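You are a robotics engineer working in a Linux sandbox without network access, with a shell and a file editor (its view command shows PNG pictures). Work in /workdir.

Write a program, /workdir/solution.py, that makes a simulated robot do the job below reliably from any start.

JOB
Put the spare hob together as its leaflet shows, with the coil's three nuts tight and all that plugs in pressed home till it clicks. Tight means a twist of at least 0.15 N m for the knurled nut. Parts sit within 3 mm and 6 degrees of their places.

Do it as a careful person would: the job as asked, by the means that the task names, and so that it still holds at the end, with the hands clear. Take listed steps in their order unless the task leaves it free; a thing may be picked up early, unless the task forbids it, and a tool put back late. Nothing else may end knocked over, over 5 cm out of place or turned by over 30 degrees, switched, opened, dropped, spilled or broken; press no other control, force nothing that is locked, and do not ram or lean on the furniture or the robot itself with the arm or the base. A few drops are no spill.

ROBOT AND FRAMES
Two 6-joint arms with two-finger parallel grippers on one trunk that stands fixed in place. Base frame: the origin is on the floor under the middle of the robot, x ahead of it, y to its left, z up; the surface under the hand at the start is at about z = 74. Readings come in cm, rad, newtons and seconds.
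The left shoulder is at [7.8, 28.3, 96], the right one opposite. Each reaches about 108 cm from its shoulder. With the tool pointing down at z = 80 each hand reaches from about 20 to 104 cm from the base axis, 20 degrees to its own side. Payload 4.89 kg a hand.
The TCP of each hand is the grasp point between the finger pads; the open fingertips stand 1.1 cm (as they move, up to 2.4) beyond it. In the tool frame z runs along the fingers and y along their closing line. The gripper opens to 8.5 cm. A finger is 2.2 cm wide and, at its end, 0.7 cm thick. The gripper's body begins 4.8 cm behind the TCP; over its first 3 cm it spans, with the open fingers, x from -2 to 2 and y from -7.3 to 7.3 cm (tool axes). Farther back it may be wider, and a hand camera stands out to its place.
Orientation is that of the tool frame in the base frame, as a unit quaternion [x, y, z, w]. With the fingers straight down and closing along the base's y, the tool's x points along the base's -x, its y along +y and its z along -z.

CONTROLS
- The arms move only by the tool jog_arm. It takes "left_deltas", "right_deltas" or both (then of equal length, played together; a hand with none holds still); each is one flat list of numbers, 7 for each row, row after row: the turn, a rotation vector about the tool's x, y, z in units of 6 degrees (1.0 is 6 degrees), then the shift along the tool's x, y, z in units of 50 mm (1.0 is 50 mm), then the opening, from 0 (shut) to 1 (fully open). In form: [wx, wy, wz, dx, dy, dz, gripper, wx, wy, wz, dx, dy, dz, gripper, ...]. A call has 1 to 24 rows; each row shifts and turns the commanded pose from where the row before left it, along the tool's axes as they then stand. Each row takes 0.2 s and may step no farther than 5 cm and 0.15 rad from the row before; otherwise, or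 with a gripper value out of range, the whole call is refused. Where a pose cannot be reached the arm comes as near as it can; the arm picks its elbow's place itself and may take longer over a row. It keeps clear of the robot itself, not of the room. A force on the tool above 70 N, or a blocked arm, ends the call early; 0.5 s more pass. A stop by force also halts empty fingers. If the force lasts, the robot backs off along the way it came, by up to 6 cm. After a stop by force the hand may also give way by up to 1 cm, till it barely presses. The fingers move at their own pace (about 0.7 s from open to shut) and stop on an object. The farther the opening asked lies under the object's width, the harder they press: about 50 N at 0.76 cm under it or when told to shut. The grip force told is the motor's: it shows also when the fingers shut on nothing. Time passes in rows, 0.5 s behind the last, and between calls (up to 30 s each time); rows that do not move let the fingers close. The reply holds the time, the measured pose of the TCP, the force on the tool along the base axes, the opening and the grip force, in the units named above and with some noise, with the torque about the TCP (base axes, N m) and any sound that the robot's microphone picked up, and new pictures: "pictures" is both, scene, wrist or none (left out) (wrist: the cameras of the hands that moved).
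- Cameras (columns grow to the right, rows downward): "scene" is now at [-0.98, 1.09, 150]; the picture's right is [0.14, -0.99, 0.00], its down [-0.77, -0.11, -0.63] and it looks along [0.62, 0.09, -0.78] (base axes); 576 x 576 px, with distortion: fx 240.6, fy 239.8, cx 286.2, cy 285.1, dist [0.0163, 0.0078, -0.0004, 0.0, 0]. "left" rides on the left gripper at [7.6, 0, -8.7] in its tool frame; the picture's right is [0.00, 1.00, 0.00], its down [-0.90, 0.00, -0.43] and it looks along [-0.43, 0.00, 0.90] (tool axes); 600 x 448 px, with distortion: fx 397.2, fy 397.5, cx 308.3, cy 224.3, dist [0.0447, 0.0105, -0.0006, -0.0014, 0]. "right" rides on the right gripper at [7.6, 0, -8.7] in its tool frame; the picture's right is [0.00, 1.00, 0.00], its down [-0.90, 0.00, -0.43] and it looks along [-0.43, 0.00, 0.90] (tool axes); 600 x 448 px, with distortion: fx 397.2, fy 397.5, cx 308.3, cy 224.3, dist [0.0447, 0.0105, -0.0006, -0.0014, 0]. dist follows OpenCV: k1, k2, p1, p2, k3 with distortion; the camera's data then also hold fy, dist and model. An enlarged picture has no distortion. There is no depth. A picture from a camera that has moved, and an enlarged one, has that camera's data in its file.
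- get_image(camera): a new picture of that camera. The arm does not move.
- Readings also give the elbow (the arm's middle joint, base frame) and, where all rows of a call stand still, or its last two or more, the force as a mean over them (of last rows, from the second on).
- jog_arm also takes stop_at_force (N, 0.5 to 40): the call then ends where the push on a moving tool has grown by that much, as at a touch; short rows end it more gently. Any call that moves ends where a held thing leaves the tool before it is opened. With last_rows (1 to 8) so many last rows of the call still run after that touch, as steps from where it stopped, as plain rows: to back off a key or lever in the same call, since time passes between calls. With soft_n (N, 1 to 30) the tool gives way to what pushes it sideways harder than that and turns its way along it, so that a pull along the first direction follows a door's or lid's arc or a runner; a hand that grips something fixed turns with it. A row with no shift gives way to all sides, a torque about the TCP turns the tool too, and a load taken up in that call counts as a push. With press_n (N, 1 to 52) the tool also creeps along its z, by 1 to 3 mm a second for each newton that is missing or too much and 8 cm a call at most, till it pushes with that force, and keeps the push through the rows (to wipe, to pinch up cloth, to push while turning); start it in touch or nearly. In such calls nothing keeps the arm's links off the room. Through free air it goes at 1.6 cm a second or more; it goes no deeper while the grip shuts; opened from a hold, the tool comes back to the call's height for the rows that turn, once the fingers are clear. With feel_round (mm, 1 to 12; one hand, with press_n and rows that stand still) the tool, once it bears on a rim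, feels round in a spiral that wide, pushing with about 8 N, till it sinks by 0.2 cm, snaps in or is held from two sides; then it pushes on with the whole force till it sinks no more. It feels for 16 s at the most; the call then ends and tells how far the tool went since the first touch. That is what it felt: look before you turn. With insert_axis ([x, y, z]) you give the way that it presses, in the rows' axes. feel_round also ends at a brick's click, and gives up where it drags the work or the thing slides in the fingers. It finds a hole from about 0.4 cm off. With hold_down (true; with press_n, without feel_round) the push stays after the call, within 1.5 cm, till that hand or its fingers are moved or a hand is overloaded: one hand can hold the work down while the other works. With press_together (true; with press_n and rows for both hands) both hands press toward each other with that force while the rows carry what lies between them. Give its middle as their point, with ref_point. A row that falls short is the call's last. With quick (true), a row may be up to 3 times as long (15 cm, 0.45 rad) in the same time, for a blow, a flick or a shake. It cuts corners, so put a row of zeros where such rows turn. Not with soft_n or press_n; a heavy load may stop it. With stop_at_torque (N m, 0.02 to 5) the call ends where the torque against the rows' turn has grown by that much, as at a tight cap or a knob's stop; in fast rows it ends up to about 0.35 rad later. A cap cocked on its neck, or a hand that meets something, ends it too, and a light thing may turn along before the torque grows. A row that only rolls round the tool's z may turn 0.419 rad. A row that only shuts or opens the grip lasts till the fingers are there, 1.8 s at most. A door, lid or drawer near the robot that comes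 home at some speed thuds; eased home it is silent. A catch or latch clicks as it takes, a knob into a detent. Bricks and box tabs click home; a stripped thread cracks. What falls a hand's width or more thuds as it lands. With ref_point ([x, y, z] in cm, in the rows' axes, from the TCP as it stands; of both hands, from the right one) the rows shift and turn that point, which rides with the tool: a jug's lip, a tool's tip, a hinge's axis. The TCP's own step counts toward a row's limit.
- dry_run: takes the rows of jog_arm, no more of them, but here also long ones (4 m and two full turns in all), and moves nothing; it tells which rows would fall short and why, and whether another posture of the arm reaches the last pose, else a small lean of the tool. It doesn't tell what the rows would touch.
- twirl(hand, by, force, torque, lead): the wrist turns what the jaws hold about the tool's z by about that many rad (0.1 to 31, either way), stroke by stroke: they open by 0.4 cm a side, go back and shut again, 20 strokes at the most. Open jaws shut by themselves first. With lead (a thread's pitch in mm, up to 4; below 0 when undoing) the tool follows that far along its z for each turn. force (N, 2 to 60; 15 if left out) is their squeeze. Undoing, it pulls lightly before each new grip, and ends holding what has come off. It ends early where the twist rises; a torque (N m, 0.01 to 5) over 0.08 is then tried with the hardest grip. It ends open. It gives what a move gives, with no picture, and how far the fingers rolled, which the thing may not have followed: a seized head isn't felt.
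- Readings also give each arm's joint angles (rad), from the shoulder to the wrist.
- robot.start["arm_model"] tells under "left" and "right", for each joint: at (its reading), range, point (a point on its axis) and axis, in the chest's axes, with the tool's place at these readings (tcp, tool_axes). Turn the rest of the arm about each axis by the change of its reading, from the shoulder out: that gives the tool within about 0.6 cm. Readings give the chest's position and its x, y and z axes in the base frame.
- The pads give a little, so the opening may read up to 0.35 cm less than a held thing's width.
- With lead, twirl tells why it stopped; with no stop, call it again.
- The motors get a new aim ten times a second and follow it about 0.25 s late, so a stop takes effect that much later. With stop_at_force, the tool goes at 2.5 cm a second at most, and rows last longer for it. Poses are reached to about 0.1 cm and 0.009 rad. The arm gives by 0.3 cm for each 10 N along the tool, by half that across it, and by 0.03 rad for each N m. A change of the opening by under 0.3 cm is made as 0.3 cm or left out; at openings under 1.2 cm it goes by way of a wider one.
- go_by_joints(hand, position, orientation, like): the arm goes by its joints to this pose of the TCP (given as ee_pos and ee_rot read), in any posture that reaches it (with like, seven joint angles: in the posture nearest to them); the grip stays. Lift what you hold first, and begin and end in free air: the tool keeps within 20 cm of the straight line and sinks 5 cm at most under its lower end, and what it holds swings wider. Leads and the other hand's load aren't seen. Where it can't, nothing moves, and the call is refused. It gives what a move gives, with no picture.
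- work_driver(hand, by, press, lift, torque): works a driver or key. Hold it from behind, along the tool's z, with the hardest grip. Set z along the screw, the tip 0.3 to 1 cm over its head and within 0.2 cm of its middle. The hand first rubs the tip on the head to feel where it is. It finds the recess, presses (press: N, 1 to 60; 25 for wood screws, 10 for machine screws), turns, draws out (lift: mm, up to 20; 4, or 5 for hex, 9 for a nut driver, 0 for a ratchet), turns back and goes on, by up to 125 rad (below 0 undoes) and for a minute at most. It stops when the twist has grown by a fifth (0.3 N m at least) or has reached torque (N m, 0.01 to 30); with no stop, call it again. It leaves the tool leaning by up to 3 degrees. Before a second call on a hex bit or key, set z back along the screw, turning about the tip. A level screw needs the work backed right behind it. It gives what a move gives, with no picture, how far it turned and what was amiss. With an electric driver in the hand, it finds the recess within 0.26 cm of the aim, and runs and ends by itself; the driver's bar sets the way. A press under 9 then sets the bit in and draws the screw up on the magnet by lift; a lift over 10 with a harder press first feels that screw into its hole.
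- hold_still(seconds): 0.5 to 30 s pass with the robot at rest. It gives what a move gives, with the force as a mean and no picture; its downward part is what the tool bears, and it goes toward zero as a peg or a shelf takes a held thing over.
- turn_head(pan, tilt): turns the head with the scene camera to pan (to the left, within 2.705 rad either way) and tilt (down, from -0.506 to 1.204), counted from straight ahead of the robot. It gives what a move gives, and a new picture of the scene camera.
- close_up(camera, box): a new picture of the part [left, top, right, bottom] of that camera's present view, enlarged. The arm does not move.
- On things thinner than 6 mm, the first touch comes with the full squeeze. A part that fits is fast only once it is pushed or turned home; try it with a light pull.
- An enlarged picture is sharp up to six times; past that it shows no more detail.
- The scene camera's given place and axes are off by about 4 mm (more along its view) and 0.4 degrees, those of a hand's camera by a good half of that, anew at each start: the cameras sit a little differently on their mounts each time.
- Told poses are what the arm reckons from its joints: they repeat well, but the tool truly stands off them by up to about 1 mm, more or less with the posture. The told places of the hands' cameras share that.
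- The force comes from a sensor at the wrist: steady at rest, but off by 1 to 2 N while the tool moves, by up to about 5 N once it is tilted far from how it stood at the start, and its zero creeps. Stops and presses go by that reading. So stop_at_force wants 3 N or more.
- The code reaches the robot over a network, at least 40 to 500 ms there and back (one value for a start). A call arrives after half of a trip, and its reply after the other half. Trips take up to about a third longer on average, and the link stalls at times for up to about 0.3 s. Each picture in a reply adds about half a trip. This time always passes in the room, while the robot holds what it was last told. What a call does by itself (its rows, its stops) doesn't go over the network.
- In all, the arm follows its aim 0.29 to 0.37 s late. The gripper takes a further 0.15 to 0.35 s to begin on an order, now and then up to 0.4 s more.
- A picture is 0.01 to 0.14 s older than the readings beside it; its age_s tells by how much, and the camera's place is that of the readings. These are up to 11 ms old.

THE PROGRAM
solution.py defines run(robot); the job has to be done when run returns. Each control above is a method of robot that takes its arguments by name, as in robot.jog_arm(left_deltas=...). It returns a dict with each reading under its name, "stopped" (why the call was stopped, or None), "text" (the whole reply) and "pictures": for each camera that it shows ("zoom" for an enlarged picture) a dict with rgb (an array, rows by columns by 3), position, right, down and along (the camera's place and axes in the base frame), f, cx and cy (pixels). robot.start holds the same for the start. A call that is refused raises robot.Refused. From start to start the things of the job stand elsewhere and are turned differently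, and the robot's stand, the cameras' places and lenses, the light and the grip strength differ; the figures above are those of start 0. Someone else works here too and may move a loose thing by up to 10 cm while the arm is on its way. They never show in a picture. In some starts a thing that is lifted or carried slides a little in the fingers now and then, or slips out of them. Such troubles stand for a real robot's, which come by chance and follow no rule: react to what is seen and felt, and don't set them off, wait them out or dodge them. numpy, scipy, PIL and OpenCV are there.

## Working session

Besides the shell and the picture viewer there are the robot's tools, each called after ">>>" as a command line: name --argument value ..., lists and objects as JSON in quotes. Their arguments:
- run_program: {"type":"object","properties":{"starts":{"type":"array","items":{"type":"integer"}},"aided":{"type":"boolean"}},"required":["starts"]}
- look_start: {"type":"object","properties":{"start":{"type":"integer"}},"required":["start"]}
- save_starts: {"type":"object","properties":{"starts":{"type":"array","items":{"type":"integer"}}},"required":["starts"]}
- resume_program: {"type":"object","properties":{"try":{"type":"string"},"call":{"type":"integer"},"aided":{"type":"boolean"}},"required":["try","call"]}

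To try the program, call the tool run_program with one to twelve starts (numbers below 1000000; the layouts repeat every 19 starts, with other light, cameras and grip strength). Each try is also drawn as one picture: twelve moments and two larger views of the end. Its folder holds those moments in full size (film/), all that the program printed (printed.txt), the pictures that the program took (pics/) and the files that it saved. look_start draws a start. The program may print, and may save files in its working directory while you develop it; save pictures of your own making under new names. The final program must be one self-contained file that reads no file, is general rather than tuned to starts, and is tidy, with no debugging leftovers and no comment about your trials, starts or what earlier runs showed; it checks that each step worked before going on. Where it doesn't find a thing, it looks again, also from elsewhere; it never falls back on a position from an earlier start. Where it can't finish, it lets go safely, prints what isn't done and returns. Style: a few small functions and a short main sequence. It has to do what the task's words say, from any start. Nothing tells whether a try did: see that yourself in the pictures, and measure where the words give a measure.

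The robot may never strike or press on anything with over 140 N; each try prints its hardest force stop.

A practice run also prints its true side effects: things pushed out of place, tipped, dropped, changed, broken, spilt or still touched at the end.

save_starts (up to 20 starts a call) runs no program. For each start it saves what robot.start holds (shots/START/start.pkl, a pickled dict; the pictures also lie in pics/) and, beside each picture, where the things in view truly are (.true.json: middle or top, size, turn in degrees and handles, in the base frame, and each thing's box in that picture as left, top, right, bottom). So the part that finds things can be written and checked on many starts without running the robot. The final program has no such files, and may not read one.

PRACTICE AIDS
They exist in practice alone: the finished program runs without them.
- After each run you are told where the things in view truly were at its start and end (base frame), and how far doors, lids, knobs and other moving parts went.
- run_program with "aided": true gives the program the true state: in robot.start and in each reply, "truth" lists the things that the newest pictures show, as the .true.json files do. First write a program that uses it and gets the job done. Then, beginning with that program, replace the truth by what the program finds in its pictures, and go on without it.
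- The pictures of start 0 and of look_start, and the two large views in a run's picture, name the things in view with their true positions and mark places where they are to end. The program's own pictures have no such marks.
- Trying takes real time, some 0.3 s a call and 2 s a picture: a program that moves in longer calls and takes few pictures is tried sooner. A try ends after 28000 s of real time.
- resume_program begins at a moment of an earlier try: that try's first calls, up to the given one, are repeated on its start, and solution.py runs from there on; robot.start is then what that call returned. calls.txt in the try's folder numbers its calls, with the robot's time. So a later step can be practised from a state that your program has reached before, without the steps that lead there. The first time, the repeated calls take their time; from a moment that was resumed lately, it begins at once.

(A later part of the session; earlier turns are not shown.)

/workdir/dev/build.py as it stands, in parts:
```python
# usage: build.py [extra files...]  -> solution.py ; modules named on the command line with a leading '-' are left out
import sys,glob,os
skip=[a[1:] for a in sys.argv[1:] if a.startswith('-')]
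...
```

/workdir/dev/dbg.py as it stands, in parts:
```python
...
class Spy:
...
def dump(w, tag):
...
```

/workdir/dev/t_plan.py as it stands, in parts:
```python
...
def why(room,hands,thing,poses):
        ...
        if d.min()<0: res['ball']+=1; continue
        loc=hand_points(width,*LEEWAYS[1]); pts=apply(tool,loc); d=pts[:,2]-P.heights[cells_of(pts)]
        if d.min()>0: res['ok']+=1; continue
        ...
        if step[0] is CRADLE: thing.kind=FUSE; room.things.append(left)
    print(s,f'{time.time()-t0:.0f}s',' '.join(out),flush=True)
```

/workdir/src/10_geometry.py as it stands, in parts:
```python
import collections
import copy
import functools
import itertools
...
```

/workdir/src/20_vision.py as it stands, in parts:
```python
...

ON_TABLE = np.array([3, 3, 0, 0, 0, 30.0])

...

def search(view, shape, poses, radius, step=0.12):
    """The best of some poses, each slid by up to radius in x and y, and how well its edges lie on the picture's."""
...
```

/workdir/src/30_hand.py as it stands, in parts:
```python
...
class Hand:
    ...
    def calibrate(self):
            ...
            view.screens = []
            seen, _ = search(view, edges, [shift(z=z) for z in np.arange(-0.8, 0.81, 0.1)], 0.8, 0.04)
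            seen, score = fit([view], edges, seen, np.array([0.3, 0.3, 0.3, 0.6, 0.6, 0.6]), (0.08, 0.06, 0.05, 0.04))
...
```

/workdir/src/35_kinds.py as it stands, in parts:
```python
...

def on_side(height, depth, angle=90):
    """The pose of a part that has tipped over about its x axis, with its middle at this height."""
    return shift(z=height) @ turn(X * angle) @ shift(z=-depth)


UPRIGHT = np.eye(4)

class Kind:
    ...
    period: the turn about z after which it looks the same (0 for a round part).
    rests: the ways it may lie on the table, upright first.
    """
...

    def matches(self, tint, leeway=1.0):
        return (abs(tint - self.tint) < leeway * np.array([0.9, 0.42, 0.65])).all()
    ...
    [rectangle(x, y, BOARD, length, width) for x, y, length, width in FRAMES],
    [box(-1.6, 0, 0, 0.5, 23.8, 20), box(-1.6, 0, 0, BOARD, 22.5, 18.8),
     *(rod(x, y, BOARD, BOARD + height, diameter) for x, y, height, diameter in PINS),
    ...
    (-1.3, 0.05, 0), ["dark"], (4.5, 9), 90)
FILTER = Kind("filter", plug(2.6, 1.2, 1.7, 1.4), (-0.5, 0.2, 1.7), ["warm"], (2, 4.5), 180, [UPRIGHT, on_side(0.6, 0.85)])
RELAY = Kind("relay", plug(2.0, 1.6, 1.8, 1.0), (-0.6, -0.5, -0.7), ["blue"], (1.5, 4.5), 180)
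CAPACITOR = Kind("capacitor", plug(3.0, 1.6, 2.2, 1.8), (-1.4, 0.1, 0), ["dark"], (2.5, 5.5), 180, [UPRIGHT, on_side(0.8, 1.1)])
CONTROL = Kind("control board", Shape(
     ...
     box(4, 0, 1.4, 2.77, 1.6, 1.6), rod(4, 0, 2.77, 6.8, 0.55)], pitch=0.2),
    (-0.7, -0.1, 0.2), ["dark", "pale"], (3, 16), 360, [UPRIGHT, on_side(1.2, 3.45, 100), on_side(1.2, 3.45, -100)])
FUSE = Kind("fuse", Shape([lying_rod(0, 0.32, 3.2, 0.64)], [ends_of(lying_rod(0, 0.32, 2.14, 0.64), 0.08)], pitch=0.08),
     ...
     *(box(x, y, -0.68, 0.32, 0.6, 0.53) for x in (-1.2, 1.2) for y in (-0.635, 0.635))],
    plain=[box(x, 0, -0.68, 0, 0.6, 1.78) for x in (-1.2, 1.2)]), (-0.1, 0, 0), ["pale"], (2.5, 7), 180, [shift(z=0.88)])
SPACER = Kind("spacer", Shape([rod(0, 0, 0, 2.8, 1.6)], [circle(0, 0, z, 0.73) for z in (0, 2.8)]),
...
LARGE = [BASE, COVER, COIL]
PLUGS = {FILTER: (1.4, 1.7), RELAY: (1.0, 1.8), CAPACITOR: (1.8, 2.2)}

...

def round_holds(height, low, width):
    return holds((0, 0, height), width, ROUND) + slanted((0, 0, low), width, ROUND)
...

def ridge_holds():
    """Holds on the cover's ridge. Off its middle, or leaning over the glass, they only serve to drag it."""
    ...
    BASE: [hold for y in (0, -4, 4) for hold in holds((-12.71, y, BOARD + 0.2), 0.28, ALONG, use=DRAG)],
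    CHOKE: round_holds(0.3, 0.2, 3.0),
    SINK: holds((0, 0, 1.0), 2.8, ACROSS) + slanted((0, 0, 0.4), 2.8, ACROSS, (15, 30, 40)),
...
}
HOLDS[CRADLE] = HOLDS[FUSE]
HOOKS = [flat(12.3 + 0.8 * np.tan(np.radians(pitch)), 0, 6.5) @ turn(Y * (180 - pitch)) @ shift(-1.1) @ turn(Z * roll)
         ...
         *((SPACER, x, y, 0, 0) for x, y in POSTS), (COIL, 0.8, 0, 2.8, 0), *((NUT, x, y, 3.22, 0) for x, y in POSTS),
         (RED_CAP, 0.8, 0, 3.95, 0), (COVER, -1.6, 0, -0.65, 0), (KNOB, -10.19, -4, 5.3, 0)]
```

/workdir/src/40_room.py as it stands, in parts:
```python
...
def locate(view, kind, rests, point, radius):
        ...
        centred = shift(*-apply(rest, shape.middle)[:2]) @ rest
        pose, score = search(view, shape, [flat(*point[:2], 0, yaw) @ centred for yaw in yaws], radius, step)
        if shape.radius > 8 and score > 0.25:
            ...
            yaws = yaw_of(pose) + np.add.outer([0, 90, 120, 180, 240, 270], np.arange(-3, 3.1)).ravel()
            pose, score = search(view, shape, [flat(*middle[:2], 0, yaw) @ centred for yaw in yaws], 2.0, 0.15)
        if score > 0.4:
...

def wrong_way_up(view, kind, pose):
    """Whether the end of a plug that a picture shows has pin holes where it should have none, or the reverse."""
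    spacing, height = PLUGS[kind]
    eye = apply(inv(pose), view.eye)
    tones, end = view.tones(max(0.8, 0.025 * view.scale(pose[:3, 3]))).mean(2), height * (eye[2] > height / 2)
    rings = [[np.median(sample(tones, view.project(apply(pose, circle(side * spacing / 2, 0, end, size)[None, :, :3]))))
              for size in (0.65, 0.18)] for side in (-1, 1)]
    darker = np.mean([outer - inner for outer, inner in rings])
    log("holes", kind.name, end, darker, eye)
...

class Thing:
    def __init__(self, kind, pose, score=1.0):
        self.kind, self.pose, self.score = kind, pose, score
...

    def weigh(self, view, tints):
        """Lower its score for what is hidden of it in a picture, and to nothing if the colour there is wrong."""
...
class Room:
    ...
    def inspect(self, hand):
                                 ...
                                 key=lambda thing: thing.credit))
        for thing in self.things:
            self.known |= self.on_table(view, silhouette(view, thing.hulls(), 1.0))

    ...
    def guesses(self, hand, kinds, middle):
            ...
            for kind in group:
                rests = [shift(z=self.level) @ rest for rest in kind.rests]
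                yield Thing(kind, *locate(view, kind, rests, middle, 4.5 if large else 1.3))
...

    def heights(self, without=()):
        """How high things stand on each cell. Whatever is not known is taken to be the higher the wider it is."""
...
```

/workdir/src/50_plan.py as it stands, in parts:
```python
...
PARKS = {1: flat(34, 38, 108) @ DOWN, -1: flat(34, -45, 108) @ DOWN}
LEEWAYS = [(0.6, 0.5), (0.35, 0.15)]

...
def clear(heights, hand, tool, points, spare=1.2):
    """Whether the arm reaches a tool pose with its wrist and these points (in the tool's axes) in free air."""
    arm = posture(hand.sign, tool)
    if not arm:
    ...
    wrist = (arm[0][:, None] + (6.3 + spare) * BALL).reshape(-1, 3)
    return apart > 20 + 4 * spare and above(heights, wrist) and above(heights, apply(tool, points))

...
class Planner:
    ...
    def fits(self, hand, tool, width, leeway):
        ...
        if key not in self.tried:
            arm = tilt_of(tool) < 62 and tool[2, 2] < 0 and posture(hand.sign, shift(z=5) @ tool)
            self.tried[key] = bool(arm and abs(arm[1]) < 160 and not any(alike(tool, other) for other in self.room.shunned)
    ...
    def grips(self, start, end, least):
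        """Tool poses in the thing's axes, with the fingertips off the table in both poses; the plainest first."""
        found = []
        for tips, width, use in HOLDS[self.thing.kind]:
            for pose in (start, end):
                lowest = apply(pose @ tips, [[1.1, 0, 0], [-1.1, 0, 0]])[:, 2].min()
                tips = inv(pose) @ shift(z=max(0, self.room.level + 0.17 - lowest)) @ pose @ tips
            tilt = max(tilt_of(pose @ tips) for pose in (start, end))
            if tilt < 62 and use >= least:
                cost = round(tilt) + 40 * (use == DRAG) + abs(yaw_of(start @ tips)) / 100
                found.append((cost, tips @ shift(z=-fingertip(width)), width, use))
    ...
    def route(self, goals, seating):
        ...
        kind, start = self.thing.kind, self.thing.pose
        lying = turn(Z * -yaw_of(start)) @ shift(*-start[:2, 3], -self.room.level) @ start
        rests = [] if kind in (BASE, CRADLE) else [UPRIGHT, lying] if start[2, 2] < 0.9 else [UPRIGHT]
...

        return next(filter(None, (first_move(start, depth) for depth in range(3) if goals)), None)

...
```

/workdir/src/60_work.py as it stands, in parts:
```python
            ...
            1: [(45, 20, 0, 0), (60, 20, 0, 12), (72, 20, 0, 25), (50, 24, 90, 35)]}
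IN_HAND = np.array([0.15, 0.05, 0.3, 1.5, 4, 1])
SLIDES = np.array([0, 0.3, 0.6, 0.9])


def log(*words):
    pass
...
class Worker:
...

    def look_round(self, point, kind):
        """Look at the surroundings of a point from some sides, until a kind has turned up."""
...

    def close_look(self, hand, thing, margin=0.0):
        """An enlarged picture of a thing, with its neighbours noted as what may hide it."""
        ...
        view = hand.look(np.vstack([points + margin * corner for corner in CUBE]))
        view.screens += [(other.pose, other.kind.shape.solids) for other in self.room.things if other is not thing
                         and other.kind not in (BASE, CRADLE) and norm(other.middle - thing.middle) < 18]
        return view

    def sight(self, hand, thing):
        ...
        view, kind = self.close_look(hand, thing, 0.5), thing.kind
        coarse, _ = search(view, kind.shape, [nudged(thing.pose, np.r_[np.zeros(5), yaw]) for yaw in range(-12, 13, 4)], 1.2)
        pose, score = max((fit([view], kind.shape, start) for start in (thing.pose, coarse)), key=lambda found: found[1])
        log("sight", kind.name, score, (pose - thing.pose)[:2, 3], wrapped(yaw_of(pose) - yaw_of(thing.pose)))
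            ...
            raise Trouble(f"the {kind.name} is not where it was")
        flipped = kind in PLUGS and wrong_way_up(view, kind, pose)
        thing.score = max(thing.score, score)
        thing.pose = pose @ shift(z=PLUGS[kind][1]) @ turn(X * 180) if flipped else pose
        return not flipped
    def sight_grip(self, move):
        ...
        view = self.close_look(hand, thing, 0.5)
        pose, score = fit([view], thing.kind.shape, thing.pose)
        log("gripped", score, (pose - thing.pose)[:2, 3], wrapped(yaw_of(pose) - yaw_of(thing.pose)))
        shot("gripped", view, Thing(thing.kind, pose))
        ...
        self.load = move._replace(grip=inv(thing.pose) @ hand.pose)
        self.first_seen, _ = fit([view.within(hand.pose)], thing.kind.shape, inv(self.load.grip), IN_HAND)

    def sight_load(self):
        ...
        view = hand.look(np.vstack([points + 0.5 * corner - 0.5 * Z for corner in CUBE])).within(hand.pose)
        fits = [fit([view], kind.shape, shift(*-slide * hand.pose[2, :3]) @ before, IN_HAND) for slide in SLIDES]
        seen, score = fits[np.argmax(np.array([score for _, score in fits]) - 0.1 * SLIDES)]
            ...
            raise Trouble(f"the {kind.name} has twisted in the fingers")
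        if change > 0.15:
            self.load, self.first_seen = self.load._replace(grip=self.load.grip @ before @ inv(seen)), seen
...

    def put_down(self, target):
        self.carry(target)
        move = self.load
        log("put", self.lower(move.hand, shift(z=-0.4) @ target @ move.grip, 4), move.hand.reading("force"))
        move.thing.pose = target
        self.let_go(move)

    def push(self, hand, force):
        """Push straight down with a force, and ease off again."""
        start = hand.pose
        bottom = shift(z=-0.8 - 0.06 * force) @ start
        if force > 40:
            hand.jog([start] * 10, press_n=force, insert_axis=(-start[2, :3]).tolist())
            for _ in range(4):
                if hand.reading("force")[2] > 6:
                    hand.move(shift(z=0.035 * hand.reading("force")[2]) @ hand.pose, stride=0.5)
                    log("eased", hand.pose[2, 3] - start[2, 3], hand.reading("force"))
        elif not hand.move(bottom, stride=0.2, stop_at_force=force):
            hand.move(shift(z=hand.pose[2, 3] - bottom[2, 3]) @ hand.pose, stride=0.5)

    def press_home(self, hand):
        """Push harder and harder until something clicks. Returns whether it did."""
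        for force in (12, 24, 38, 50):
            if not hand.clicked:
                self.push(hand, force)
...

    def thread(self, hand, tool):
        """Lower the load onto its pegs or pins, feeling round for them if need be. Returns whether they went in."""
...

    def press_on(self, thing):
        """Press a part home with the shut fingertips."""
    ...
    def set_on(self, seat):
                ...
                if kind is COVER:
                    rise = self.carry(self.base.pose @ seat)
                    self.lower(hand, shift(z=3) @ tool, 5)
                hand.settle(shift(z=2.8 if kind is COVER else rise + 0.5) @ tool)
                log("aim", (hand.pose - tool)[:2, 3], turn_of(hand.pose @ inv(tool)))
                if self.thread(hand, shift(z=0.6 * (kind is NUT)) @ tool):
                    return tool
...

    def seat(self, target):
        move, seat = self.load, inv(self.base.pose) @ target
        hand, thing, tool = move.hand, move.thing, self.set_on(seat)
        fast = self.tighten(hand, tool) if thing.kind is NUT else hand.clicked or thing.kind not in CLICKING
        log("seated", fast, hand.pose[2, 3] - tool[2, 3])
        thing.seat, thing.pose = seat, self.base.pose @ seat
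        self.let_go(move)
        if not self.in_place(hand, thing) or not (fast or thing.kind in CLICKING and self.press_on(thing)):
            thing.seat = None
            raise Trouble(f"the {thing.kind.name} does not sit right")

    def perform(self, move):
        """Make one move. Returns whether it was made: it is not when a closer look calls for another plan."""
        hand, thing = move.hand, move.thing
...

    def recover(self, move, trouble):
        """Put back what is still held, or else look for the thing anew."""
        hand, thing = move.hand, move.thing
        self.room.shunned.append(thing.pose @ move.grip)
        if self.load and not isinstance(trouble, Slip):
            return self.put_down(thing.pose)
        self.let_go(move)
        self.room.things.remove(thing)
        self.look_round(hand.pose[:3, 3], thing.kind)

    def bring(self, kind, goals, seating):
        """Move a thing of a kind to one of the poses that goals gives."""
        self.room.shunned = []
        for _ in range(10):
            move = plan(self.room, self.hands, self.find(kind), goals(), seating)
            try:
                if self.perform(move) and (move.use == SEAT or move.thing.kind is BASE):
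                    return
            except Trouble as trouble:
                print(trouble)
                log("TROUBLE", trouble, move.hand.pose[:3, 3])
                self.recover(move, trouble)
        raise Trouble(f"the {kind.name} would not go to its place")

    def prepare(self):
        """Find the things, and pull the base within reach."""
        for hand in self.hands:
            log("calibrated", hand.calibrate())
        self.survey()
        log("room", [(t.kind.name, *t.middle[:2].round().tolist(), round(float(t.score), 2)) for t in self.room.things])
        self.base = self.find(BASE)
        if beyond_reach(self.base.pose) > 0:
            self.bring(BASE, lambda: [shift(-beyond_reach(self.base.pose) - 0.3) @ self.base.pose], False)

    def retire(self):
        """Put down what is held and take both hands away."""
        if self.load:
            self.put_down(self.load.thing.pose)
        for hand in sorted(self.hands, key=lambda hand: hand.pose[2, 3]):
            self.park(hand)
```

View /workdir/tmp/a.png

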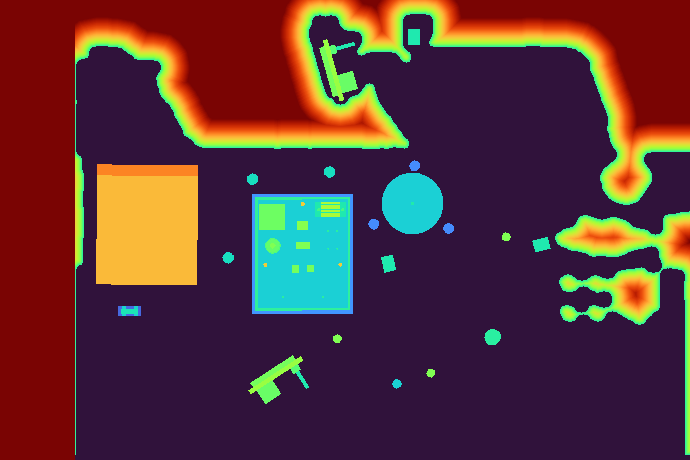

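```bash
cd /workdir && cat > /tmp/p4.py <<'EOF'
exec(open('/workdir/dev/ed.py').read())
V='src/20_vision.py'; K='src/35_kinds.py'; R='src/40_room.py'; P='src/50_plan.py'; W='src/60_work.py'; H='src/30_hand.py'
between(V,'def search(',None,'''def edge_maps(view, grids, step):
    """For eight directions, how clearly a picture shows an edge at each point of some level grids."""
    tones = view.tones(max(0.8, 0.7 * step * view.scale(grids.mean((0, 1, 2)))))
    slopes = np.stack(np.gradient([sample(tones, view.project(grid)) for grid in grids], axis=(1, 2)), -1)
    across = np.array([norm(slopes @ np.float32([np.cos(a), np.sin(a)]), axis=3) for a in np.arange(8) * np.pi / 8])
    return np.clip((across - np.roll(across, 4, 0)) / 0.08, 0, 1) ** 0.7


def search(views, shape, poses, radius, step=0.12, lifts=(0,)):
    """Slide each pose by up to radius in x and y, and by the lifts, to where its edges lie best on the pictures'.

    Returns these poses with their scores, the best first.
    """
    centre, span = apply(poses[0], shape.middle), int(radius / step)
    margin, wide = int(1.3 * shape.radius / step) + 8, 2 * span + 1
    axis = np.arange(-span - margin, span + margin + 1) * step
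    grids = np.stack(np.broadcast_arrays(axis[:, None], axis, np.reshape(lifts, (-1, 1, 1))), -1) + centre
    maps, found = [edge_maps(view, grids, step) for view in views], []
    for pose in poses:
        votes, count = np.zeros((len(lifts), wide, wide), np.float32), 0
        for view, evidence in zip(views, maps):
            _, pixels, normals, _ = view.outline(shape, pose)
            pixels, normals = (part[::len(part) * len(views) // 200 + 1] for part in (pixels, normals))
            spots = view.ground(pixels, centre[2])
            along = view.ground(pixels + normals[:, ::-1] * [1, -1], centre[2]) - spots
            facing = np.round(np.arctan2(along[:, 0], -along[:, 1]) * 8 / np.pi).astype(int) % 8
            for k, (i, j) in zip(facing, np.clip(np.round((spots - centre)[:, :2] / step).astype(int) + margin, 0, 2 * margin)):
                votes += evidence[k, :, i:i + wide, j:j + wide]
            count += len(spots)
        level, i, j = np.unravel_index(votes.argmax(), votes.shape)
        found.append((shift((i - span) * step, (j - span) * step, lifts[level]) @ pose, votes.max() / count if count > 8 else 0))
    return sorted(found, key=score_of, reverse=True)
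''')
sub(V,'''ON_TABLE = np.array''','''def score_of(found):
    return found[1]


ON_TABLE = np.array''')
sub(H,"seen, _ = search(view, edges, [shift(z=z) for z in np.arange(-0.8, 0.81, 0.1)], 0.8, 0.04)","seen, _ = search([view], edges, [shift(z=z) for z in np.arange(-0.8, 0.81, 0.1)], 0.8, 0.04)[0]")
sub(R,"search(view, shape, [flat(*point[:2], 0, yaw) @ centred for yaw in yaws], radius, step)","search([view], shape, [flat(*point[:2], 0, yaw) @ centred for yaw in yaws], radius, step)[0]")
sub(R,"search(view, shape, [flat(*middle[:2], 0, yaw) @ centred for yaw in yaws], 2.0, 0.15)","search([view], shape, [flat(*middle[:2], 0, yaw) @ centred for yaw in yaws], 2.0, 0.15)[0]")
sub(R,"key=lambda found: found[1]","key=score_of")
sub(W,"key=lambda found: found[1]","key=score_of",2)
sub(W,"""        coarse, _ = search(view, kind.shape, [nudged(thing.pose, np.r_[np.zeros(5), yaw]) for yaw in range(-12, 13, 4)], 1.2)
""","""        turned = [nudged(thing.pose, np.r_[np.zeros(5), yaw]) for yaw in range(-12, 13, 4)]
        coarse, _ = search([view], kind.shape, turned, 1.2)[0]
""")
# kinds
sub(K,'''def on_side(height, depth, angle=90):
    """The pose of a part that has tipped over about its x axis, with its middle at this height."""
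    return shift(z=height) @ turn(X * angle) @ shift(z=-depth)


''','')
between(K,"    rests: the ways it may lie","    def matches",'''    lean: by how much it tips, about x, to lie on its side. lies: whether it is laid out like that.
    """

    def __init__(self, name, shape, tint, colours=(), size=(0, 0), period=0, lean=90, lies=False):
        self.name, self.shape, self.tint, self.colours, self.size = name, shape, tint, colours, size
        self.period, self.lean, self.lies = period, lean, lies

    def resting(self, angle=0):
        """Its pose on the level 0, tipped by this angle."""
        return shift(z=-self.bottom(turn(X * angle))) @ turn(X * angle)

    def bottom(self, pose):
        return apply(pose, np.vstack(self.shape.hulls))[:, 2].min()

''')
sub(K,"180, [UPRIGHT, on_side(0.6, 0.85)])","180, lies=True)")
sub(K,"180, [UPRIGHT, on_side(0.8, 1.1)])","180, lies=True)")
sub(K,"360, [UPRIGHT, on_side(1.2, 3.45, 100), on_side(1.2, 3.45, -100)])","360, 100, True)")
sub(K,"(2.5, 7), 180, [shift(z=0.88)])","(2.5, 7), 180)")
sub(K,"PLUGS = {FILTER: (1.4, 1.7), RELAY: (1.0, 1.8), CAPACITOR: (1.8, 2.2)}",
 '''# Parts that only the holes in their undersides tell up from down: how far apart these are, and how wide.
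HOLES = {FILTER: (1.4, 0.35), RELAY: (1.0, 0.35), CAPACITOR: (1.8, 0.35), RED_CAP: (0, 0.55), KNOB: (0, 0.55)}''')
between(K,"def round_holds(","def ridge_holds",'''def any_side(point, *widths, past=0.4):
    """Holds that close along x, y or z, where that has a width, with the fingers coming from any side."""
    return [(shift(*point) @ closing @ turn(Y * pitch) @ turn(Z * roll) @ shift(z=past), width, CARRY)
            for closing, width in zip((turn(Z * 90), UPRIGHT, turn(X * 90)), widths) if width
            for pitch in range(0, 360, 15) for roll in ACROSS]


def round_holds(level, low, width, height):
    return (holds((0, 0, level), width, ROUND) + slanted((0, 0, low), width, ROUND, (15, 30, 45))
            + any_side((0, 0, height / 2), width, 0, height))


def plug_holds(length, width, height):
    return (holds((0, 0, height - 1.2), width, ACROSS) + holds((0, 0, height - 1.2), length, ALONG)
            + any_side((0, 0, height / 2), length, width, height))


''')
between(K,"    CHOKE: round_holds","HOLDS[CRADLE]",'''    CHOKE: round_holds(0.3, 0.2, 3.0, 1.4),
    SINK: holds((0, 0, 1.0), 2.8, ACROSS) + any_side((0, 0, 1.1), 0, 2.8, 2.4),
    FAN: [hold for z in (0.45, 0.85) for hold in holds((0, 0, z), 5.0, ACROSS + ALONG)] + any_side((0, 0, 0.75), 5, 5),
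    FILTER: plug_holds(2.6, 1.2, 1.7),
    RELAY: plug_holds(2.0, 1.6, 1.8),
    CAPACITOR: plug_holds(3.0, 1.6, 2.2),
    CONTROL: holds((-3, 0, 2.8), 1.95, ACROSS) + holds((-3, 0, 3.0), 3.55, ALONG, (-100, -80, *TIPPED, 80, 100), CARRY)
    + holds((-3, 0, 4.8), 3.55, ALONG, (-140, -130, -120, 120, 130, 140), CARRY)
    + holds((-3, 0, 3.0), 1.95, ACROSS, (-45, -30, -15, 15, 30, 45), CARRY),
    FUSE: [hold for hold in slanted((0, 0, -0.08), 0.64, ACROSS, (30,), SEAT, 0.3) if hold[0][2, 0] > 0]
    + slanted((0, 0, 0.05), 0.64, ACROSS, (0, 15, 30, 45)),
    SPACER: round_holds(1.3, 1.0, 1.6, 2.8),
    COIL: holds((0, 0, 0.6), 2.2, ROUND) + slanted((0, 0, 0.53), 2.2, ROUND, (8, 15, 25, 35), past=0.3),
    NUT: round_holds(0.85, 0.3, 2.14, 1.4),
    RED_CAP: round_holds(0.3, 0.2, 1.68, 1.12),
    COVER: ridge_holds(),
    KNOB: round_holds(0.4, 0.2, 3.14, 1.8),
}
''')
sub(K,"(COVER, -1.6, 0, -0.65, 0), (KNOB, -10.19, -4, 5.3, 0)","(COVER, -1.6, 0, -0.2, 0), (KNOB, -10.19, -4, 5.8, 0)")
sub(K,"[box(-1.6, 0, 0, 0.5, 23.8, 20),","[box(-1.6, 0, 0, 0.9, 23.8, 20),")
# room
sub(R,"rests = [shift(z=self.level) @ rest for rest in kind.rests]","""tips = [0] + [kind.lean, -kind.lean][:kind.period // 180 * kind.lies]
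                rests = [shift(z=self.level) @ kind.resting(angle) for angle in tips]""")
between(R,"def wrong_way_up","    darker =",'''def wrong_way_up(view, kind, pose):
    """Whether the end of a part that a picture shows has holes where it should have none, or the reverse."""
    (spacing, hole), height = HOLES[kind], 2 * kind.shape.middle[2]
    eye = apply(inv(pose), view.eye)
    tones, end = view.tones(max(0.8, 0.025 * view.scale(pose[:3, 3]))).mean(2), height * (eye[2] > height / 2)
    rings = [[np.median(sample(tones, view.project(apply(pose, circle(side * spacing / 2, 0, end, size)[None, :, :3]))))
              for size in (1.85 * hole, hole / 2)] for side in (-1, 1)]
''')
sub(R,'''class Thing:
''','''def attitudes(kind, carried):
    """How a dropped part may be turned: a large one much as it was carried, a small one in any way."""
    if kind in LARGE:
        return [turn(vector) @ turn(Z * yaw_of(carried)) for vector in itertools.product(range(-18, 19, 6), repeat=3)]
    most = {NUT: 180, SINK: 180, CONTROL: 120, FUSE: 30}.get(kind, 90)
    return [turn(Z * yaw) @ turn(X * tilt) @ turn(Z * roll) for tilt in range(0, most + 1, 15)
            for yaw in np.linspace(0, 360, max(1, round(24 * np.sin(np.radians(tilt)))), endpoint=False)
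            for roll in range(0, kind.period or 1, 15)]


def levelled(kind, pose):
    """The same pose of a round part, turned about its axis so that the line across it is level."""
    if kind is FUSE:
        return pose @ shift(*kind.shape.middle) @ turn(X * -np.degrees(np.arctan2(*pose[2, 1:3]))) @ shift(*-kind.shape.middle)
    return pose if kind.period else pose @ turn(Z * -np.degrees(np.arctan2(*pose[2, :2])))


class Thing:
''')
sub(R,'''    def heights(self, without=()):''','''    def screens(self, point, without=()):
        """The solids that may hide something near a point."""
        return [(thing.pose, thing.kind.shape.solids) for thing in self.things if thing not in without
                and thing.kind not in (BASE, CRADLE) and norm(thing.middle - point) < 18]

    def leads(self, views, kind, carried):
        """Rough poses of a dropped part, on the table or on other things, that these pictures support best."""
        shape, heights, found = kind.shape, self.heights(), []
        step, reach = np.clip(shape.radius / 10, 0.15, 0.3), 3.5
        turns = [attitude @ shift(*-shape.middle) for attitude in attitudes(kind, carried)]
        for tile in itertools.product((0, -2 * reach, 2 * reach), repeat=2):
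            point = apply(carried, shape.middle)[:2] + tile
            top = min(heights[norm(CELLS - point, axis=2) < reach + shape.radius].max(), self.level + 6)
            for z in np.arange(self.level + 1.5, top + shape.middle[2] + 1.5, 2.8):
                found += search(views, shape, [shift(*point, z) @ pose for pose in turns], reach, step,
                                np.arange(-1.225, 1.3, 0.35))[:40]
        leads = []
        for pose, _ in sorted(found, key=score_of, reverse=True):
            middle = apply(pose, shape.middle)
            if sum(norm(apply(other, shape.middle) - middle) < 1.5 for other in leads) < 6 and all(
                    norm(thing.middle - middle) > 0.8 for thing in self.things):
                leads.append(pose)
        return leads[:36]

    def spot(self, views, kind, carried):
        """The best fit of a dropped part in some pictures of the place where it fell."""
        leads, things = self.leads(views, kind, carried), []
        tints = [colour_masks(view)[1] for view in views]
        for view in views:
            view.screens += self.screens(carried[:3, 3])
        for lead in leads:
            pose, score = fit(views, kind.shape, lead, np.array([1, 1, 1, 15, 15, 15]))
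            weighed = sorted(Thing(kind, pose, score).weigh(*seen).score for seen in zip(views, tints))
            things.append(Thing(kind, levelled(kind, pose), weighed[len(views) // 2] * (kind.bottom(pose) > self.level - 0.3)))
        return sorted(things, key=lambda thing: -thing.score)

    def heights(self, without=()):''')
sub(R,'''        for thing in self.things:
            self.known |=''','''        for thing in filter(lambda thing: thing.score > 0.68, self.things):
            self.known |=''')
sub(W,'''        view.screens += [(other.pose, other.kind.shape.solids) for other in self.room.things if other is not thing
                         and other.kind not in (BASE, CRADLE) and norm(other.middle - thing.middle) < 18]
''','''        view.screens += self.room.screens(thing.middle, [thing])
''')
sub(W,"kind in PLUGS and","kind in HOLES and")
sub(W,"pose @ shift(z=PLUGS[kind][1]) @ turn(X * 180)","pose @ shift(*2 * kind.shape.middle) @ turn(X * 180)")
# planner
sub(P,"LEEWAYS = [(0.6, 0.5), (0.35, 0.15)]","LEEWAYS = [(0.6, 0.5), (0.35, 0.15), (0.25, 0)]")
sub(P,'''        found = []
        for tips, width, use in HOLDS[self.thing.kind]:
            for pose in (start, end):
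                lowest = apply(pose @ tips, [[1.1, 0, 0], [-1.1, 0, 0]])[:, 2].min()
                tips = inv(pose) @ shift(z=max(0, self.room.level + 0.17 - lowest)) @ pose @ tips
            tilt = max(tilt_of(pose @ tips) for pose in (start, end))
            if tilt < 62 and use >= least:
                cost''','''        kind, found = self.thing.kind, []
        floors = ((start, kind.bottom(start)), (end, self.room.level))
        for tips, width, use in HOLDS[kind]:
            if use >= least and max(pose[2] @ tips[:, 2] for pose in (start, end)) < -0.47:
                for pose, floor in floors:
                    lowest = apply(pose @ tips, [[1.1, 0, 0], [-1.1, 0, 0]])[:, 2].min()
                    tips = inv(pose) @ shift(z=max(0, floor + 0.17 - lowest)) @ pose @ tips
                tilt = max(tilt_of(pose @ tips) for pose in (start, end))
                cost''')
sub(P,"cost = round(tilt) + 40 * (use == DRAG)","cost = round(tilt) + (40, 5, 0)[use]")
sub(P,"arm = tilt_of(tool) < 62 and tool[2, 2] < 0 and posture","arm = posture")
between(P,"        lying = turn(Z * -yaw_of(start))","        return next(filter(None",'''        tips = [] if kind in (BASE, CRADLE) else [0] if start[2, 2] > 0.7 else [0, kind.lean, -kind.lean]
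        stages, known = [self.spots(kind.resting(angle)) for angle in tips], {}

        def first_move(pose, depth):
            if (id(pose), depth) not in known:
                moves = self.moves(pose, goals, seating) if depth == 0 else (
                    move for spots in stages[:depth ** 2] if spots for move in self.moves(pose, spots, False)
                    if first_move(move.target, depth - 1))
                known[id(pose), depth] = next(moves, None)
            return known[id(pose), depth]

''')
sub(P,"    return apart > 20 + 4 * spare and above","    return abs(arm[1]) < 169 and apart > 20 + 4 * spare and above")
EOF
python3 /tmp/p4.py; sed -i 's/LEEWAYS\[1\]/LEEWAYS[-1]/' dev/t_plan.py; cat > /tmp/t.py <<'EOF'
exec(open('/workdir/dev/st.py').read())
for k in (FILTER,CAPACITOR,CONTROL,CRADLE,NUT): print(k.name, apply(k.resting(k.lean if k is not CRADLE else 0),k.shape.middle), end='; ')
print([ (h[0][2,0].round(2), (h[0]@CAMERA)[2,2].round(2)) for h in HOLDS[FUSE][:2]])
def sim(w,thing,goals):
    for _ in range(5):
        t0=time.time()
        try: m=plan(w.room,w.hands,thing,goals,True)
        except Trouble as e: print('   FAIL',f'{time.time()-t0:.0f}s'); return
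        print('  ',told(m),f'{time.time()-t0:.0f}s'); m.thing.pose=m.target
        if m.use==SEAT: return
w=loadstate('018_start24',5); sim(w,w.find(CAPACITOR),seats(w.base.pose,STEPS[5]))
w=loadstate('018_start20',12); sim(w,w.find(COIL),seats(w.base.pose,STEPS[12]))
w=loadstate('018_start26',3); t=w.find(FILTER); t.pose=shift(*([95.2,-18.1]-t.middle[:2]))@t.pose; sim(w,t,seats(w.base.pose,STEPS[3]))
t.pose=flat(95.2,-18.1,74,143)@FILTER.resting(-90); sim(w,t,seats(w.base.pose,STEPS[3]))
t.pose=flat(60,-10,74,143)@FILTER.resting(180); sim(w,t,seats(w.base.pose,STEPS[3]))
EOF
python3 /tmp/t.py
```

```text
filter [ 0.   -0.85  0.6 ]; capacitor [ 0.  -1.1  0.8]; control board [ 0.    -3.348  1.204]; fuse in its cradle [0.    0.    0.759]; nut [ 0.    -0.925  1.07 ]; [(np.float64(0.5), np.float64(-1.0)), (np.float64(0.5), np.float64(-1.0))]
   R>capac play0.6 (53,-6,up0) tilt 0/0 0s
   L>capac play0.35 (52,-6,up1) tilt 45/45 0s
   L=capac play0.6 (68,7,up1) tilt 0/0 0s
   R>coil play0.6 (57,8,up1) tilt 25/25 0s
   L=coil play0.6 (82,13,up1) tilt 0/0 0s
   R>filte play0.35 (48,18,up1) tilt 30/60 0s
   L=filte play0.6 (79,13,up1) tilt 0/0 0s
   R>filte play0.25 (48,18,up1) tilt 30/60 0s
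   L=filte play0.6 (79,13,up1) tilt 0/0 0s
   L>filte play0.35 (47,17,up0) tilt 45/45 0s
   L>filte play0.35 (48,18,up1) tilt 45/45 0s
   L=filte play0.6 (79,13,up1) tilt 0/0 0s
```

```bash
cd /workdir && cat > dev/stat.py <<'EOF'
import sys,glob,re,collections,numpy as np
D=collections.defaultdict(lambda:collections.defaultdict(list))
for f in sorted(glob.glob(f'runs/{sys.argv[1]}*/log.txt')):
    k=None
    for l in open(f):
        w=l.replace('[',' ').replace(']',' ').split()
        if not w: continue
        if w[0]=='MOVE': k=w[2]
        elif w[0]=='held': D[k]['held'].append(float(w[1])); D[k]['chg'].append(float(w[2]))
        elif w[0] in('sight','gripped','review','base','lowered'): D[k][w[0]].append(float(next(x for x in w[1:] if re.match(r'-?\d',x))))
        elif w[0]=='felt': D[k]['felt'].append(1)
        elif w[0]=='pushed' and w[-1]=='True': D[k]['click'].append(int(w[1]))
for k,d in D.items():
    print(k.ljust(9),' '.join(f'{n} {min(d[n]):.2f}' for n in('sight','gripped','held','base','review') if d[n]),'| chg',' '.join(f'{100*x:.0f}' for x in sorted(d['chg'])[-5:]),f"(med {100*np.median(d['chg'] or [0]):.0f})",'| low',f"{min(d['lowered'] or [0]):.2f}..{max(d['lowered'] or [0]):.2f}",'felt',len(d['felt']),'/',len(d['held']),dict(collections.Counter(d['click'])) or '')
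EOF
python3 dev/stat.py 018
```

```text
choke     sight 0.00 gripped 0.88 held 0.89 base 0.79 review 0.87 | chg 4 4 7 7 12 (med 4) | low 0.01..0.34 felt 0 / 8 
control   sight 0.78 gripped 0.71 held 0.76 base 0.71 review 0.72 | chg 6 6 10 15 21 (med 10) | low 0.15..0.24 felt 0 / 5 {24: 5}
base      sight 0.86 | chg  (med 0) | low 0.00..0.00 felt 0 / 0 
heat      sight 0.80 gripped 0.77 held 0.55 base 0.70 review 0.81 | chg 13 13 13 14 22 (med 13) | low 0.01..0.82 felt 1 / 8 
fan       sight 0.82 gripped 0.81 held 0.94 base 0.73 review 0.90 | chg 3 7 9 11 33 (med 7) | low -0.01..0.11 felt 0 / 7 
filter    sight 0.89 gripped 0.61 held 0.86 base 0.71 review 0.91 | chg 11 12 12 14 20 (med 12) | low 0.14..0.68 felt 0 / 6 {38: 4, 24: 2}
relay     sight 0.90 gripped 0.71 held 0.91 base 0.72 review 0.90 | chg 11 11 13 16 22 (med 12) | low 0.46..0.68 felt 0 / 6 {24: 4, 50: 2}
capacitor sight 0.78 gripped 0.70 held 0.89 base 0.70 review 0.78 | chg 14 15 17 17 22 (med 14) | low 0.54..0.67 felt 0 / 10 {38: 7, 24: 3}
fuse      sight 0.79 gripped 0.67 held 0.67 base 0.67 review 0.81 | chg 6 10 13 17 18 (med 13) | low 0.32..0.48 felt 0 / 5 {24: 2, 12: 2}
spacer    sight 0.87 gripped 0.76 held 0.81 base 0.64 review 0.87 | chg 6 7 7 8 14 (med 5) | low -0.02..0.10 felt 0 / 12 
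cover     sight 0.32 gripped 0.67 held 0.59 base 0.37 review 0.35 | chg 55 55 57 71 110 (med 38) | low 0.19..1.76 felt 21 / 28 
coil      sight 0.71 gripped 0.62 held 0.79 base 0.60 review 0.63 | chg 4 5 5 (med 5) | low 0.06..0.28 felt 0 / 3 
nut       sight 0.74 gripped 0.77 held 0.81 base 0.58 review 0.67 | chg 13 13 14 17 18 (med 13) | low -0.07..0.42 felt 0 / 9 
red       sight 0.91 gripped 0.91 held 0.85 base 0.63 review 0.96 | chg 3 4 6 (med 4) | low 0.04..0.08 felt 0 / 3 {12: 3}
```

```bash
cd /workdir && cat > /tmp/p5.py <<'EOF'
exec(open('/workdir/dev/ed.py').read())
R='src/40_room.py'; W='src/60_work.py'; P='src/50_plan.py'
sub(R,'''    def weigh(self, view, tints):''','''    def sits_in(self, pose):
        """Whether it lies in a pose, as far as that can be told for such a part."""
        tipped = norm(np.cross(self.pose[:3, 2], pose[:3, 2])) > 0.08 or self.pose[2, 2] < 0
        turned = self.kind.period and abs(wrapped(yaw_of(self.pose) - yaw_of(pose), self.kind.period)) > 4
        return norm(self.middle - apply(pose, self.kind.shape.middle)) < 0.3 and not tipped and not turned

    def weigh(self, view, tints):''')
sub(R,'''        return sorted(things, key=lambda thing: -thing.score)
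''','''        log("spotted", [(round(float(t.score), 2), *t.middle.round(1).tolist(), round(t.pose[2, 2], 1).item()) for t in sorted(things, key=lambda thing: -thing.score)[:8:2]])
        return max(things, key=lambda thing: thing.score)
''')
sub(W,"IN_HAND = np.array([0.15, 0.05, 0.3, 1.5, 4, 1])\n","")
between(W,'    def look_round(self, point, kind):','    def close_look','''    def go_round(self, point, kind):
        """Bring a camera to three sides of a point in turn. Gives the hand that carries it each time."""
        heights, points = self.room.heights(), hand_points(WIDE, 0.2, 1.5)
        for side in (0, 100, -100):
            poses = [(hand, eyeing([*point[:2], self.room.level + 1], 26 + 0.7 * kind.shape.radius, yaw, slant))
                     for yaw in (side, side / 2 + 15) for slant in (20, 10, 35, 45) for hand in self.hands]
            hand, pose = next((entry for entry in poses if clear(heights, *entry, points)), (None, None))
            if hand:
                self.use(hand)
                hand.opening = WIDE
                self.travel(hand, pose)
                yield hand

    def look_round(self, kind, point):
        """Look for a thing that has been moved on the table. Returns whether it has turned up."""
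        for hand in self.go_round(point, kind):
            self.room.inspect(hand)
            if not self.room.lacks(kind):
                return True
        return False

    def hunt(self, kind, carried):
        """Look for a dropped thing, first where it fell and then all round there."""
        for yaw, distance in [(0, 0), *itertools.product(range(0, 360, 45), [19])]:
            pose = shift(*turn(Z * yaw)[:3, 0] * distance) @ carried
            point = apply(pose, kind.shape.middle)
            views = [hand.look() for hand in self.go_round(point, kind)] if self.room.near_table(point) or not distance else []
            if len(views) > 1:
                log("HUNT", kind.name, point)
                thing = self.room.spot(views, kind, pose)
                for view in views:
                    shot("hunt", view, thing, Thing(kind, pose))
                if thing.score > 0.55:
                    thing.score = 0.9
                    return self.room.things.append(thing)

    def find(self, kind):
        """The loose thing of a kind that is known best."""
        kind = CRADLE if kind is FUSE and not self.room.counts[FUSE] else kind
        for offset, least in ((6, 0.68), (-6, 0.68), (None, 0.62)):
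            found = [thing for thing in self.room.things if thing.kind is kind and thing.seat is None and thing.score > least]
            if found:
                return max(found, key=lambda thing: thing.score)
            if offset:
                self.survey(offset, kind)
        raise Trouble(f"the {kind.name} is nowhere to be seen")

    def strays(self):
        """The loose things that lie on the base."""
        return [thing for thing in self.room.things
                if thing.seat is None and thing is not self.base and self.base.covers(thing.middle)]

''')
sub(W,'''        pose, score = fit([view], thing.kind.shape, thing.pose)
        log("gripped"''','''        pose, score = fit([view], thing.kind.shape, thing.pose, ON_TABLE * [1, 1, 0, 0, 0, thing.kind in LARGE])
        log("gripped"''')
sub(W,"inv(self.load.grip), IN_HAND)","inv(self.load.grip), in_hand(thing.kind))")
sub(W,"@ before, IN_HAND) for","@ before, in_hand(kind)) for")
sub(W,"if change > 0.15:","if change > 0.24:")
sub(W,'''def log(*words):''','''def in_hand(kind):
    """The slack of a held thing's pose, in the tool's axes."""
    return np.array([0.15, 0.05, 0.3, 1.5, 4, 1] if kind in LARGE else [0.15, 0, 0.3, 0, 4, 0])


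def log(*words):''')
between(W,'    def put_down(self, target):','    def press_home','''    def put_down(self, target):
        self.carry(target)
        move = self.load
        log("put", self.lower(move.hand, shift(z=-0.4) @ target @ move.grip, 4), move.hand.reading("force"))
        move.thing.pose = target
        self.let_go(move)

    def put_back(self):
        """Put the load where it came from, or on a free spot if that was on the base."""
        hand, thing, grip, width = self.load[:4]
        planner = Planner(self.room, self.hands, thing)
        spots = [pose for angle in (0, 90, -90) if thing in self.strays() for pose in planner.spots(thing.kind.resting(angle))
                 if (pose @ grip)[2, 2] < -0.47 and planner.fits(hand, pose @ grip, width, LEEWAYS[-1])]
        self.put_down([*spots, thing.pose][0])

    def push(self, hand, force):
        """Push straight down with a force, and ease off again. A hard push starts from the arm's own springing."""
        start = hand.pose
        if force > 40:
            hand.move(shift(z=-0.6) @ start, stride=0.2)
        if not hand.move(shift(z=-0.8 - 0.06 * force) @ hand.pose, stride=0.2, stop_at_force=min(force, 38)):
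            hand.move(shift(z=0.8 + 0.06 * force + 0.6 * (force > 40)) @ hand.pose, stride=0.5)

''')
between(W,'    def thread(self, hand, tool):','    def press_on','''    def feel(self, hand, kind):
        """Feel round for the way in. The fuse is rubbed to and fro along its clips."""
        start = hand.pose
        if kind is FUSE:
            along = (start @ inv(self.load.grip))[:3, 0]
            hand.move(*(shift(*way * along - 0.8 * Z) @ start for way in (0, 0.45, -0.45, 0)), start, stride=0.2)
        else:
            hand.jog([start] * 2, press_n=8, feel_round=3, insert_axis=(-start[2, :3]).tolist())

    def thread(self, hand, kind, tool):
        """Lower the load onto its pegs or pins, feeling round for them if need be. Returns whether they went in."""
        for feeling in (False, True):
            if feeling:
                self.feel(hand, kind)
                log("felt", (hand.pose - tool)[:3, 3])
                tool = shift(*(hand.pose - tool)[:2, 3]) @ tool
            short = self.lower(hand, tool, 5)
            log("lowered", short, hand.reading("force"), bool(hand.reply["stopped"]))
            if kind in CLICKING and short < 1:
                self.press_home(hand)
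            else:
                self.push(hand, 5 if kind is NUT else 9)
            log("depth", (hand.pose - tool)[:3, 3], hand.reading("torque"))
            if hand.clicked or hand.pose[2, 3] < tool[2, 3] + 0.28 and (feeling or kind not in CLICKING):
                return True
        return False

''')
sub(W,'''                    rise = self.carry(self.base.pose @ seat)
                    self.lower(hand, shift(z=3) @ tool, 5)
''','''                    hand.move(shift(z=rise + 1.2) @ tool, stride=2.0)
                    self.lower(hand, shift(z=2.4) @ tool, 5)
''')
sub(W,"2.8 if kind is COVER","2.3 if kind is COVER")
sub(W,"self.thread(hand, shift(","self.thread(hand, kind, shift(")
between(W,'    def seat(self, target):','    def perform','''    def seat(self, target):
        """Put the load on the base, make it fast and check that it is."""
        move, seat = self.load, inv(self.base.pose) @ target
        hand, thing, tool = move.hand, move.thing, self.set_on(seat)
        fast = self.tighten(hand, tool) if thing.kind is NUT else hand.clicked
        log("seated", fast, hand.pose[2, 3] - tool[2, 3])
        thing.seat, thing.pose = seat, self.base.pose @ seat
        self.let_go(move)
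        if not fast and (thing.kind is NUT or not self.in_place(hand, thing)
                         or thing.kind in CLICKING and not self.press_on(thing)):
            raise Trouble(f"the {thing.kind.name} does not sit right")

''')
between(W,'    def recover(self, move, trouble):','    def prepare','''    def recover(self, move, trouble):
        """Put back what is still held, or else look for the thing anew."""
        hand, thing = move.hand, move.thing
        self.room.shunned.append(thing.pose @ move.grip)
        if self.load and not isinstance(trouble, Slip):
            with contextlib.suppress(Slip):
                return self.put_back()
        astray = self.load or thing.seat is not None or thing in self.strays()
        pose = hand.pose @ inv(self.load.grip) if self.load else thing.pose
        self.let_go(move)
        self.room.things.remove(thing)
        if astray or not self.look_round(thing.kind, thing.middle):
            self.hunt(thing.kind, pose)

    def bring(self, kind, goals, seating):
        """Move a thing of a kind to one of the poses that goals gives. What has fallen on the base comes first."""
        self.room.shunned = []
        for _ in range(12):
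            thing = next(iter(self.strays()), None) or self.find(kind)
            if thing.kind not in (kind, CRADLE):
                move = plan(self.room, self.hands, thing, Planner(self.room, self.hands, thing).spots(UPRIGHT), False)
            elif seating and kind not in (*CLICKING, NUT) and any(map(thing.sits_in, goals())):
                thing.seat = inv(self.base.pose) @ next(filter(thing.sits_in, goals()))
                return
            else:
                move = plan(self.room, self.hands, thing, goals(), seating)
            try:
                if self.perform(move) and (move.use == SEAT or move.thing.kind is BASE):
                    return
            except Trouble as trouble:
                print(trouble)
                log("TROUBLE", trouble, move.hand.pose[:3, 3])
                self.recover(move, trouble)
        raise Trouble(f"the {kind.name} would not go to its place")

''')
sub(W,"            self.put_down(self.load.thing.pose)\n        for hand in sorted","            self.put_back()\n        for hand in sorted")
sub('src/10_geometry.py',"import collections\n","import collections\nimport contextlib\n")
EOF
python3 /tmp/p5.py; cat > /tmp/t.py <<'EOF'
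exec(open('/workdir/dev/st.py').read())
ims=[]
def log(*w): print(*w)
for run,st,kind,shots,pt in (('018_start25',2,FAN,(19,20,21),(83,20)),('018_start28',8,FUSE,(73,74,75),(76,12)),('018_start23',17,COVER,(158,159,160),(78,14))):
    w=loadstate(run,st); w.room.things=[t for t in w.room.things if t.kind is not kind]
    vs=[loadshot(f'runs/{run}/s{n:03}_round.pkl') for n in shots]; t0=time.time()
    t=w.room.spot(vs,kind,flat(*pt,80,3)); print(f'{time.time()-t0:.0f}s',yaw_of(t.pose),tilt_of(t.pose))
    for v in vs:
        im=draw(v,[(kind.shape,t.pose)]); u=v.project(t.middle).astype(int); r=70 if kind is not COVER else 200
        im=cv2.copyMakeBorder(im,r,r,r,r,0)[u[1]:u[1]+2*r,u[0]:u[0]+2*r]; ims.append(cv2.resize(im,(280,280)))
save(ims,3,.8)
EOF
python3 /tmp/t.py
```

```text
spotted [(0.77, 84.4, 19.4, 75.7, 1.0), (0.49, 84.1, 23.4, 77.5, 0.0), (0.0, 73.1, 23.4, 76.3, 0.0), (0.0, 74.4, 23.4, 76.5, 0.0)]
57s -0.4076230218982904 2.261576064881486
spotted [(0.76, 76.8, 13.6, 76.6, 1.0), (0.74, 76.8, 13.5, 76.7, 1.0), (0.73, 83.3, 7.3, 74.5, 1.0), (0.73, 79.5, 7.5, 75.4, 1.0)]
23s 89.85931042887168 6.919020498710931
spotted [(0.69, 77.2, 13.2, 81.3, 1.0), (0.58, 77.4, 13.2, 81.6, 1.0), (0.48, 77.4, 13.6, 81.5, 1.0), (0.4, 77.5, 13.3, 82.6, 1.0)]
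95s -3.672080240145865 1.3881270524499612
```

```bash
cd /workdir && cat > /tmp/p6.py <<'EOF'
exec(open('/workdir/dev/ed.py').read())
R='src/40_room.py'
sub(R,'''        leads = []
        for pose, _ in sorted(found, key=score_of, reverse=True):
            middle = apply(pose, shape.middle)
            if sum(norm(apply(other, shape.middle) - middle) < 1.5 for other in leads) < 6 and all(
                    norm(thing.middle - middle) > 0.8 for thing in self.things):
''','''        leads, under, beside = [], cv2.erode(heights, disc(4)), cv2.dilate(heights, disc(shape.radius / CELL))
        for pose, _ in sorted(found, key=score_of, reverse=True):
            middle = apply(pose, shape.middle)
            borne = under[cells_of(middle)] < middle[2] and kind.bottom(pose) < beside[cells_of(middle)] + 0.6
            if borne and sum(norm(apply(other, shape.middle) - middle) < 1.5 for other in leads) < 6:
''')
sub(R,"return max(things, key=lambda thing: thing.score)","return max(things, key=lambda thing: thing.score, default=Thing(kind, carried, 0))")
sub(R,"        leads, things = self.leads","        leads, things = self.leads")
sub(R,'''            things.append(Thing(kind, levelled(kind, pose), weighed[len(views) // 2] * (kind.bottom(pose) > self.level - 0.3)))
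''','''            thing = Thing(kind, levelled(kind, pose), weighed[len(views) // 2])
            if all(norm(other.middle - thing.middle) > 0.6 for other in self.things if other.kind not in LARGE):
                things.append(thing)
''')
EOF
python3 /tmp/p6.py; cat > dev/e1.py <<'EOF'

FROM = None
ONLY = range(19)
DROPS = 0
def run(robot):
    t0 = _time.time()
    if FROM: w = restore(robot, f'/workdir/runs/{FROM[0]}/state_{FROM[1]}.pkl')
    else: w = Worker(Spy(robot))
    rng = np.random.default_rng(int(robot.start['left_joint angles'][1] * 1e4 + robot.start['pictures']['left']['f'] * 100) if not FROM else 1)
    due = [False]; real = w.set_on
    def set_on(seat):
        if due[0]:
            due[0] = False; hand = w.load.hand; big = w.load.thing.kind in LARGE
            spot = w.base.pose @ seat; spot[:2, 3] = spot[:2, 3] + rng.uniform(-3, 3, 2) if big else apply(w.base.pose, [rng.uniform(-13, 6), rng.uniform(-9, 10), 0])[:2]
            spot[2, 3] = 75.1
            w.carry(spot); hand.move(shift(z=max(0, 80 - w.load.thing.kind.bottom(hand.pose @ inv(w.load.grip)))) @ hand.pose)
            hand.grip(hand.gap + 1.5); raise Slip('test drop')
        return real(seat)
    w.set_on = set_on
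    i = -1
    try:
        if not FROM: w.prepare()
        for i, step in enumerate(STEPS):
            if FROM and i < FROM[1] or i not in ONLY: continue
            dump(w, i); log('real', round(_time.time() - t0), 'cpu', round(_time.process_time()))
            due[0] = rng.random() < DROPS
            try: w.bring(step[0], lambda: seats(w.base.pose, step), True)
            except Trouble as e:
                if not DROPS: raise
                print('SKIP', i, e); log('SKIP', i, e); w.retire()
                for t in w.strays(): t.seat = inv(w.base.pose) @ t.pose
        dump(w, 19); print('ALL DONE')
    except Trouble as e: print('GAVE UP', i, e); log('GAVE UP', i, e)
    except robot.Refused as e: print('REFUSED', i, e); log('REFUSED', i, e)
    w.retire()
EOF
cat > dev/mk.sh <<'EOF'
# mk.sh 'ONLY = ...' 'DROPS = ..' : dev build with settings appended
cd /workdir; printf '%s\n' "$@" > tmp/set.py; python3 dev/build.py dev/dbg.py dev/e1.py tmp/set.py
EOF
bash dev/mk.sh 'ONLY = (7, 17, 18)'
```

```text
1692 lines
```

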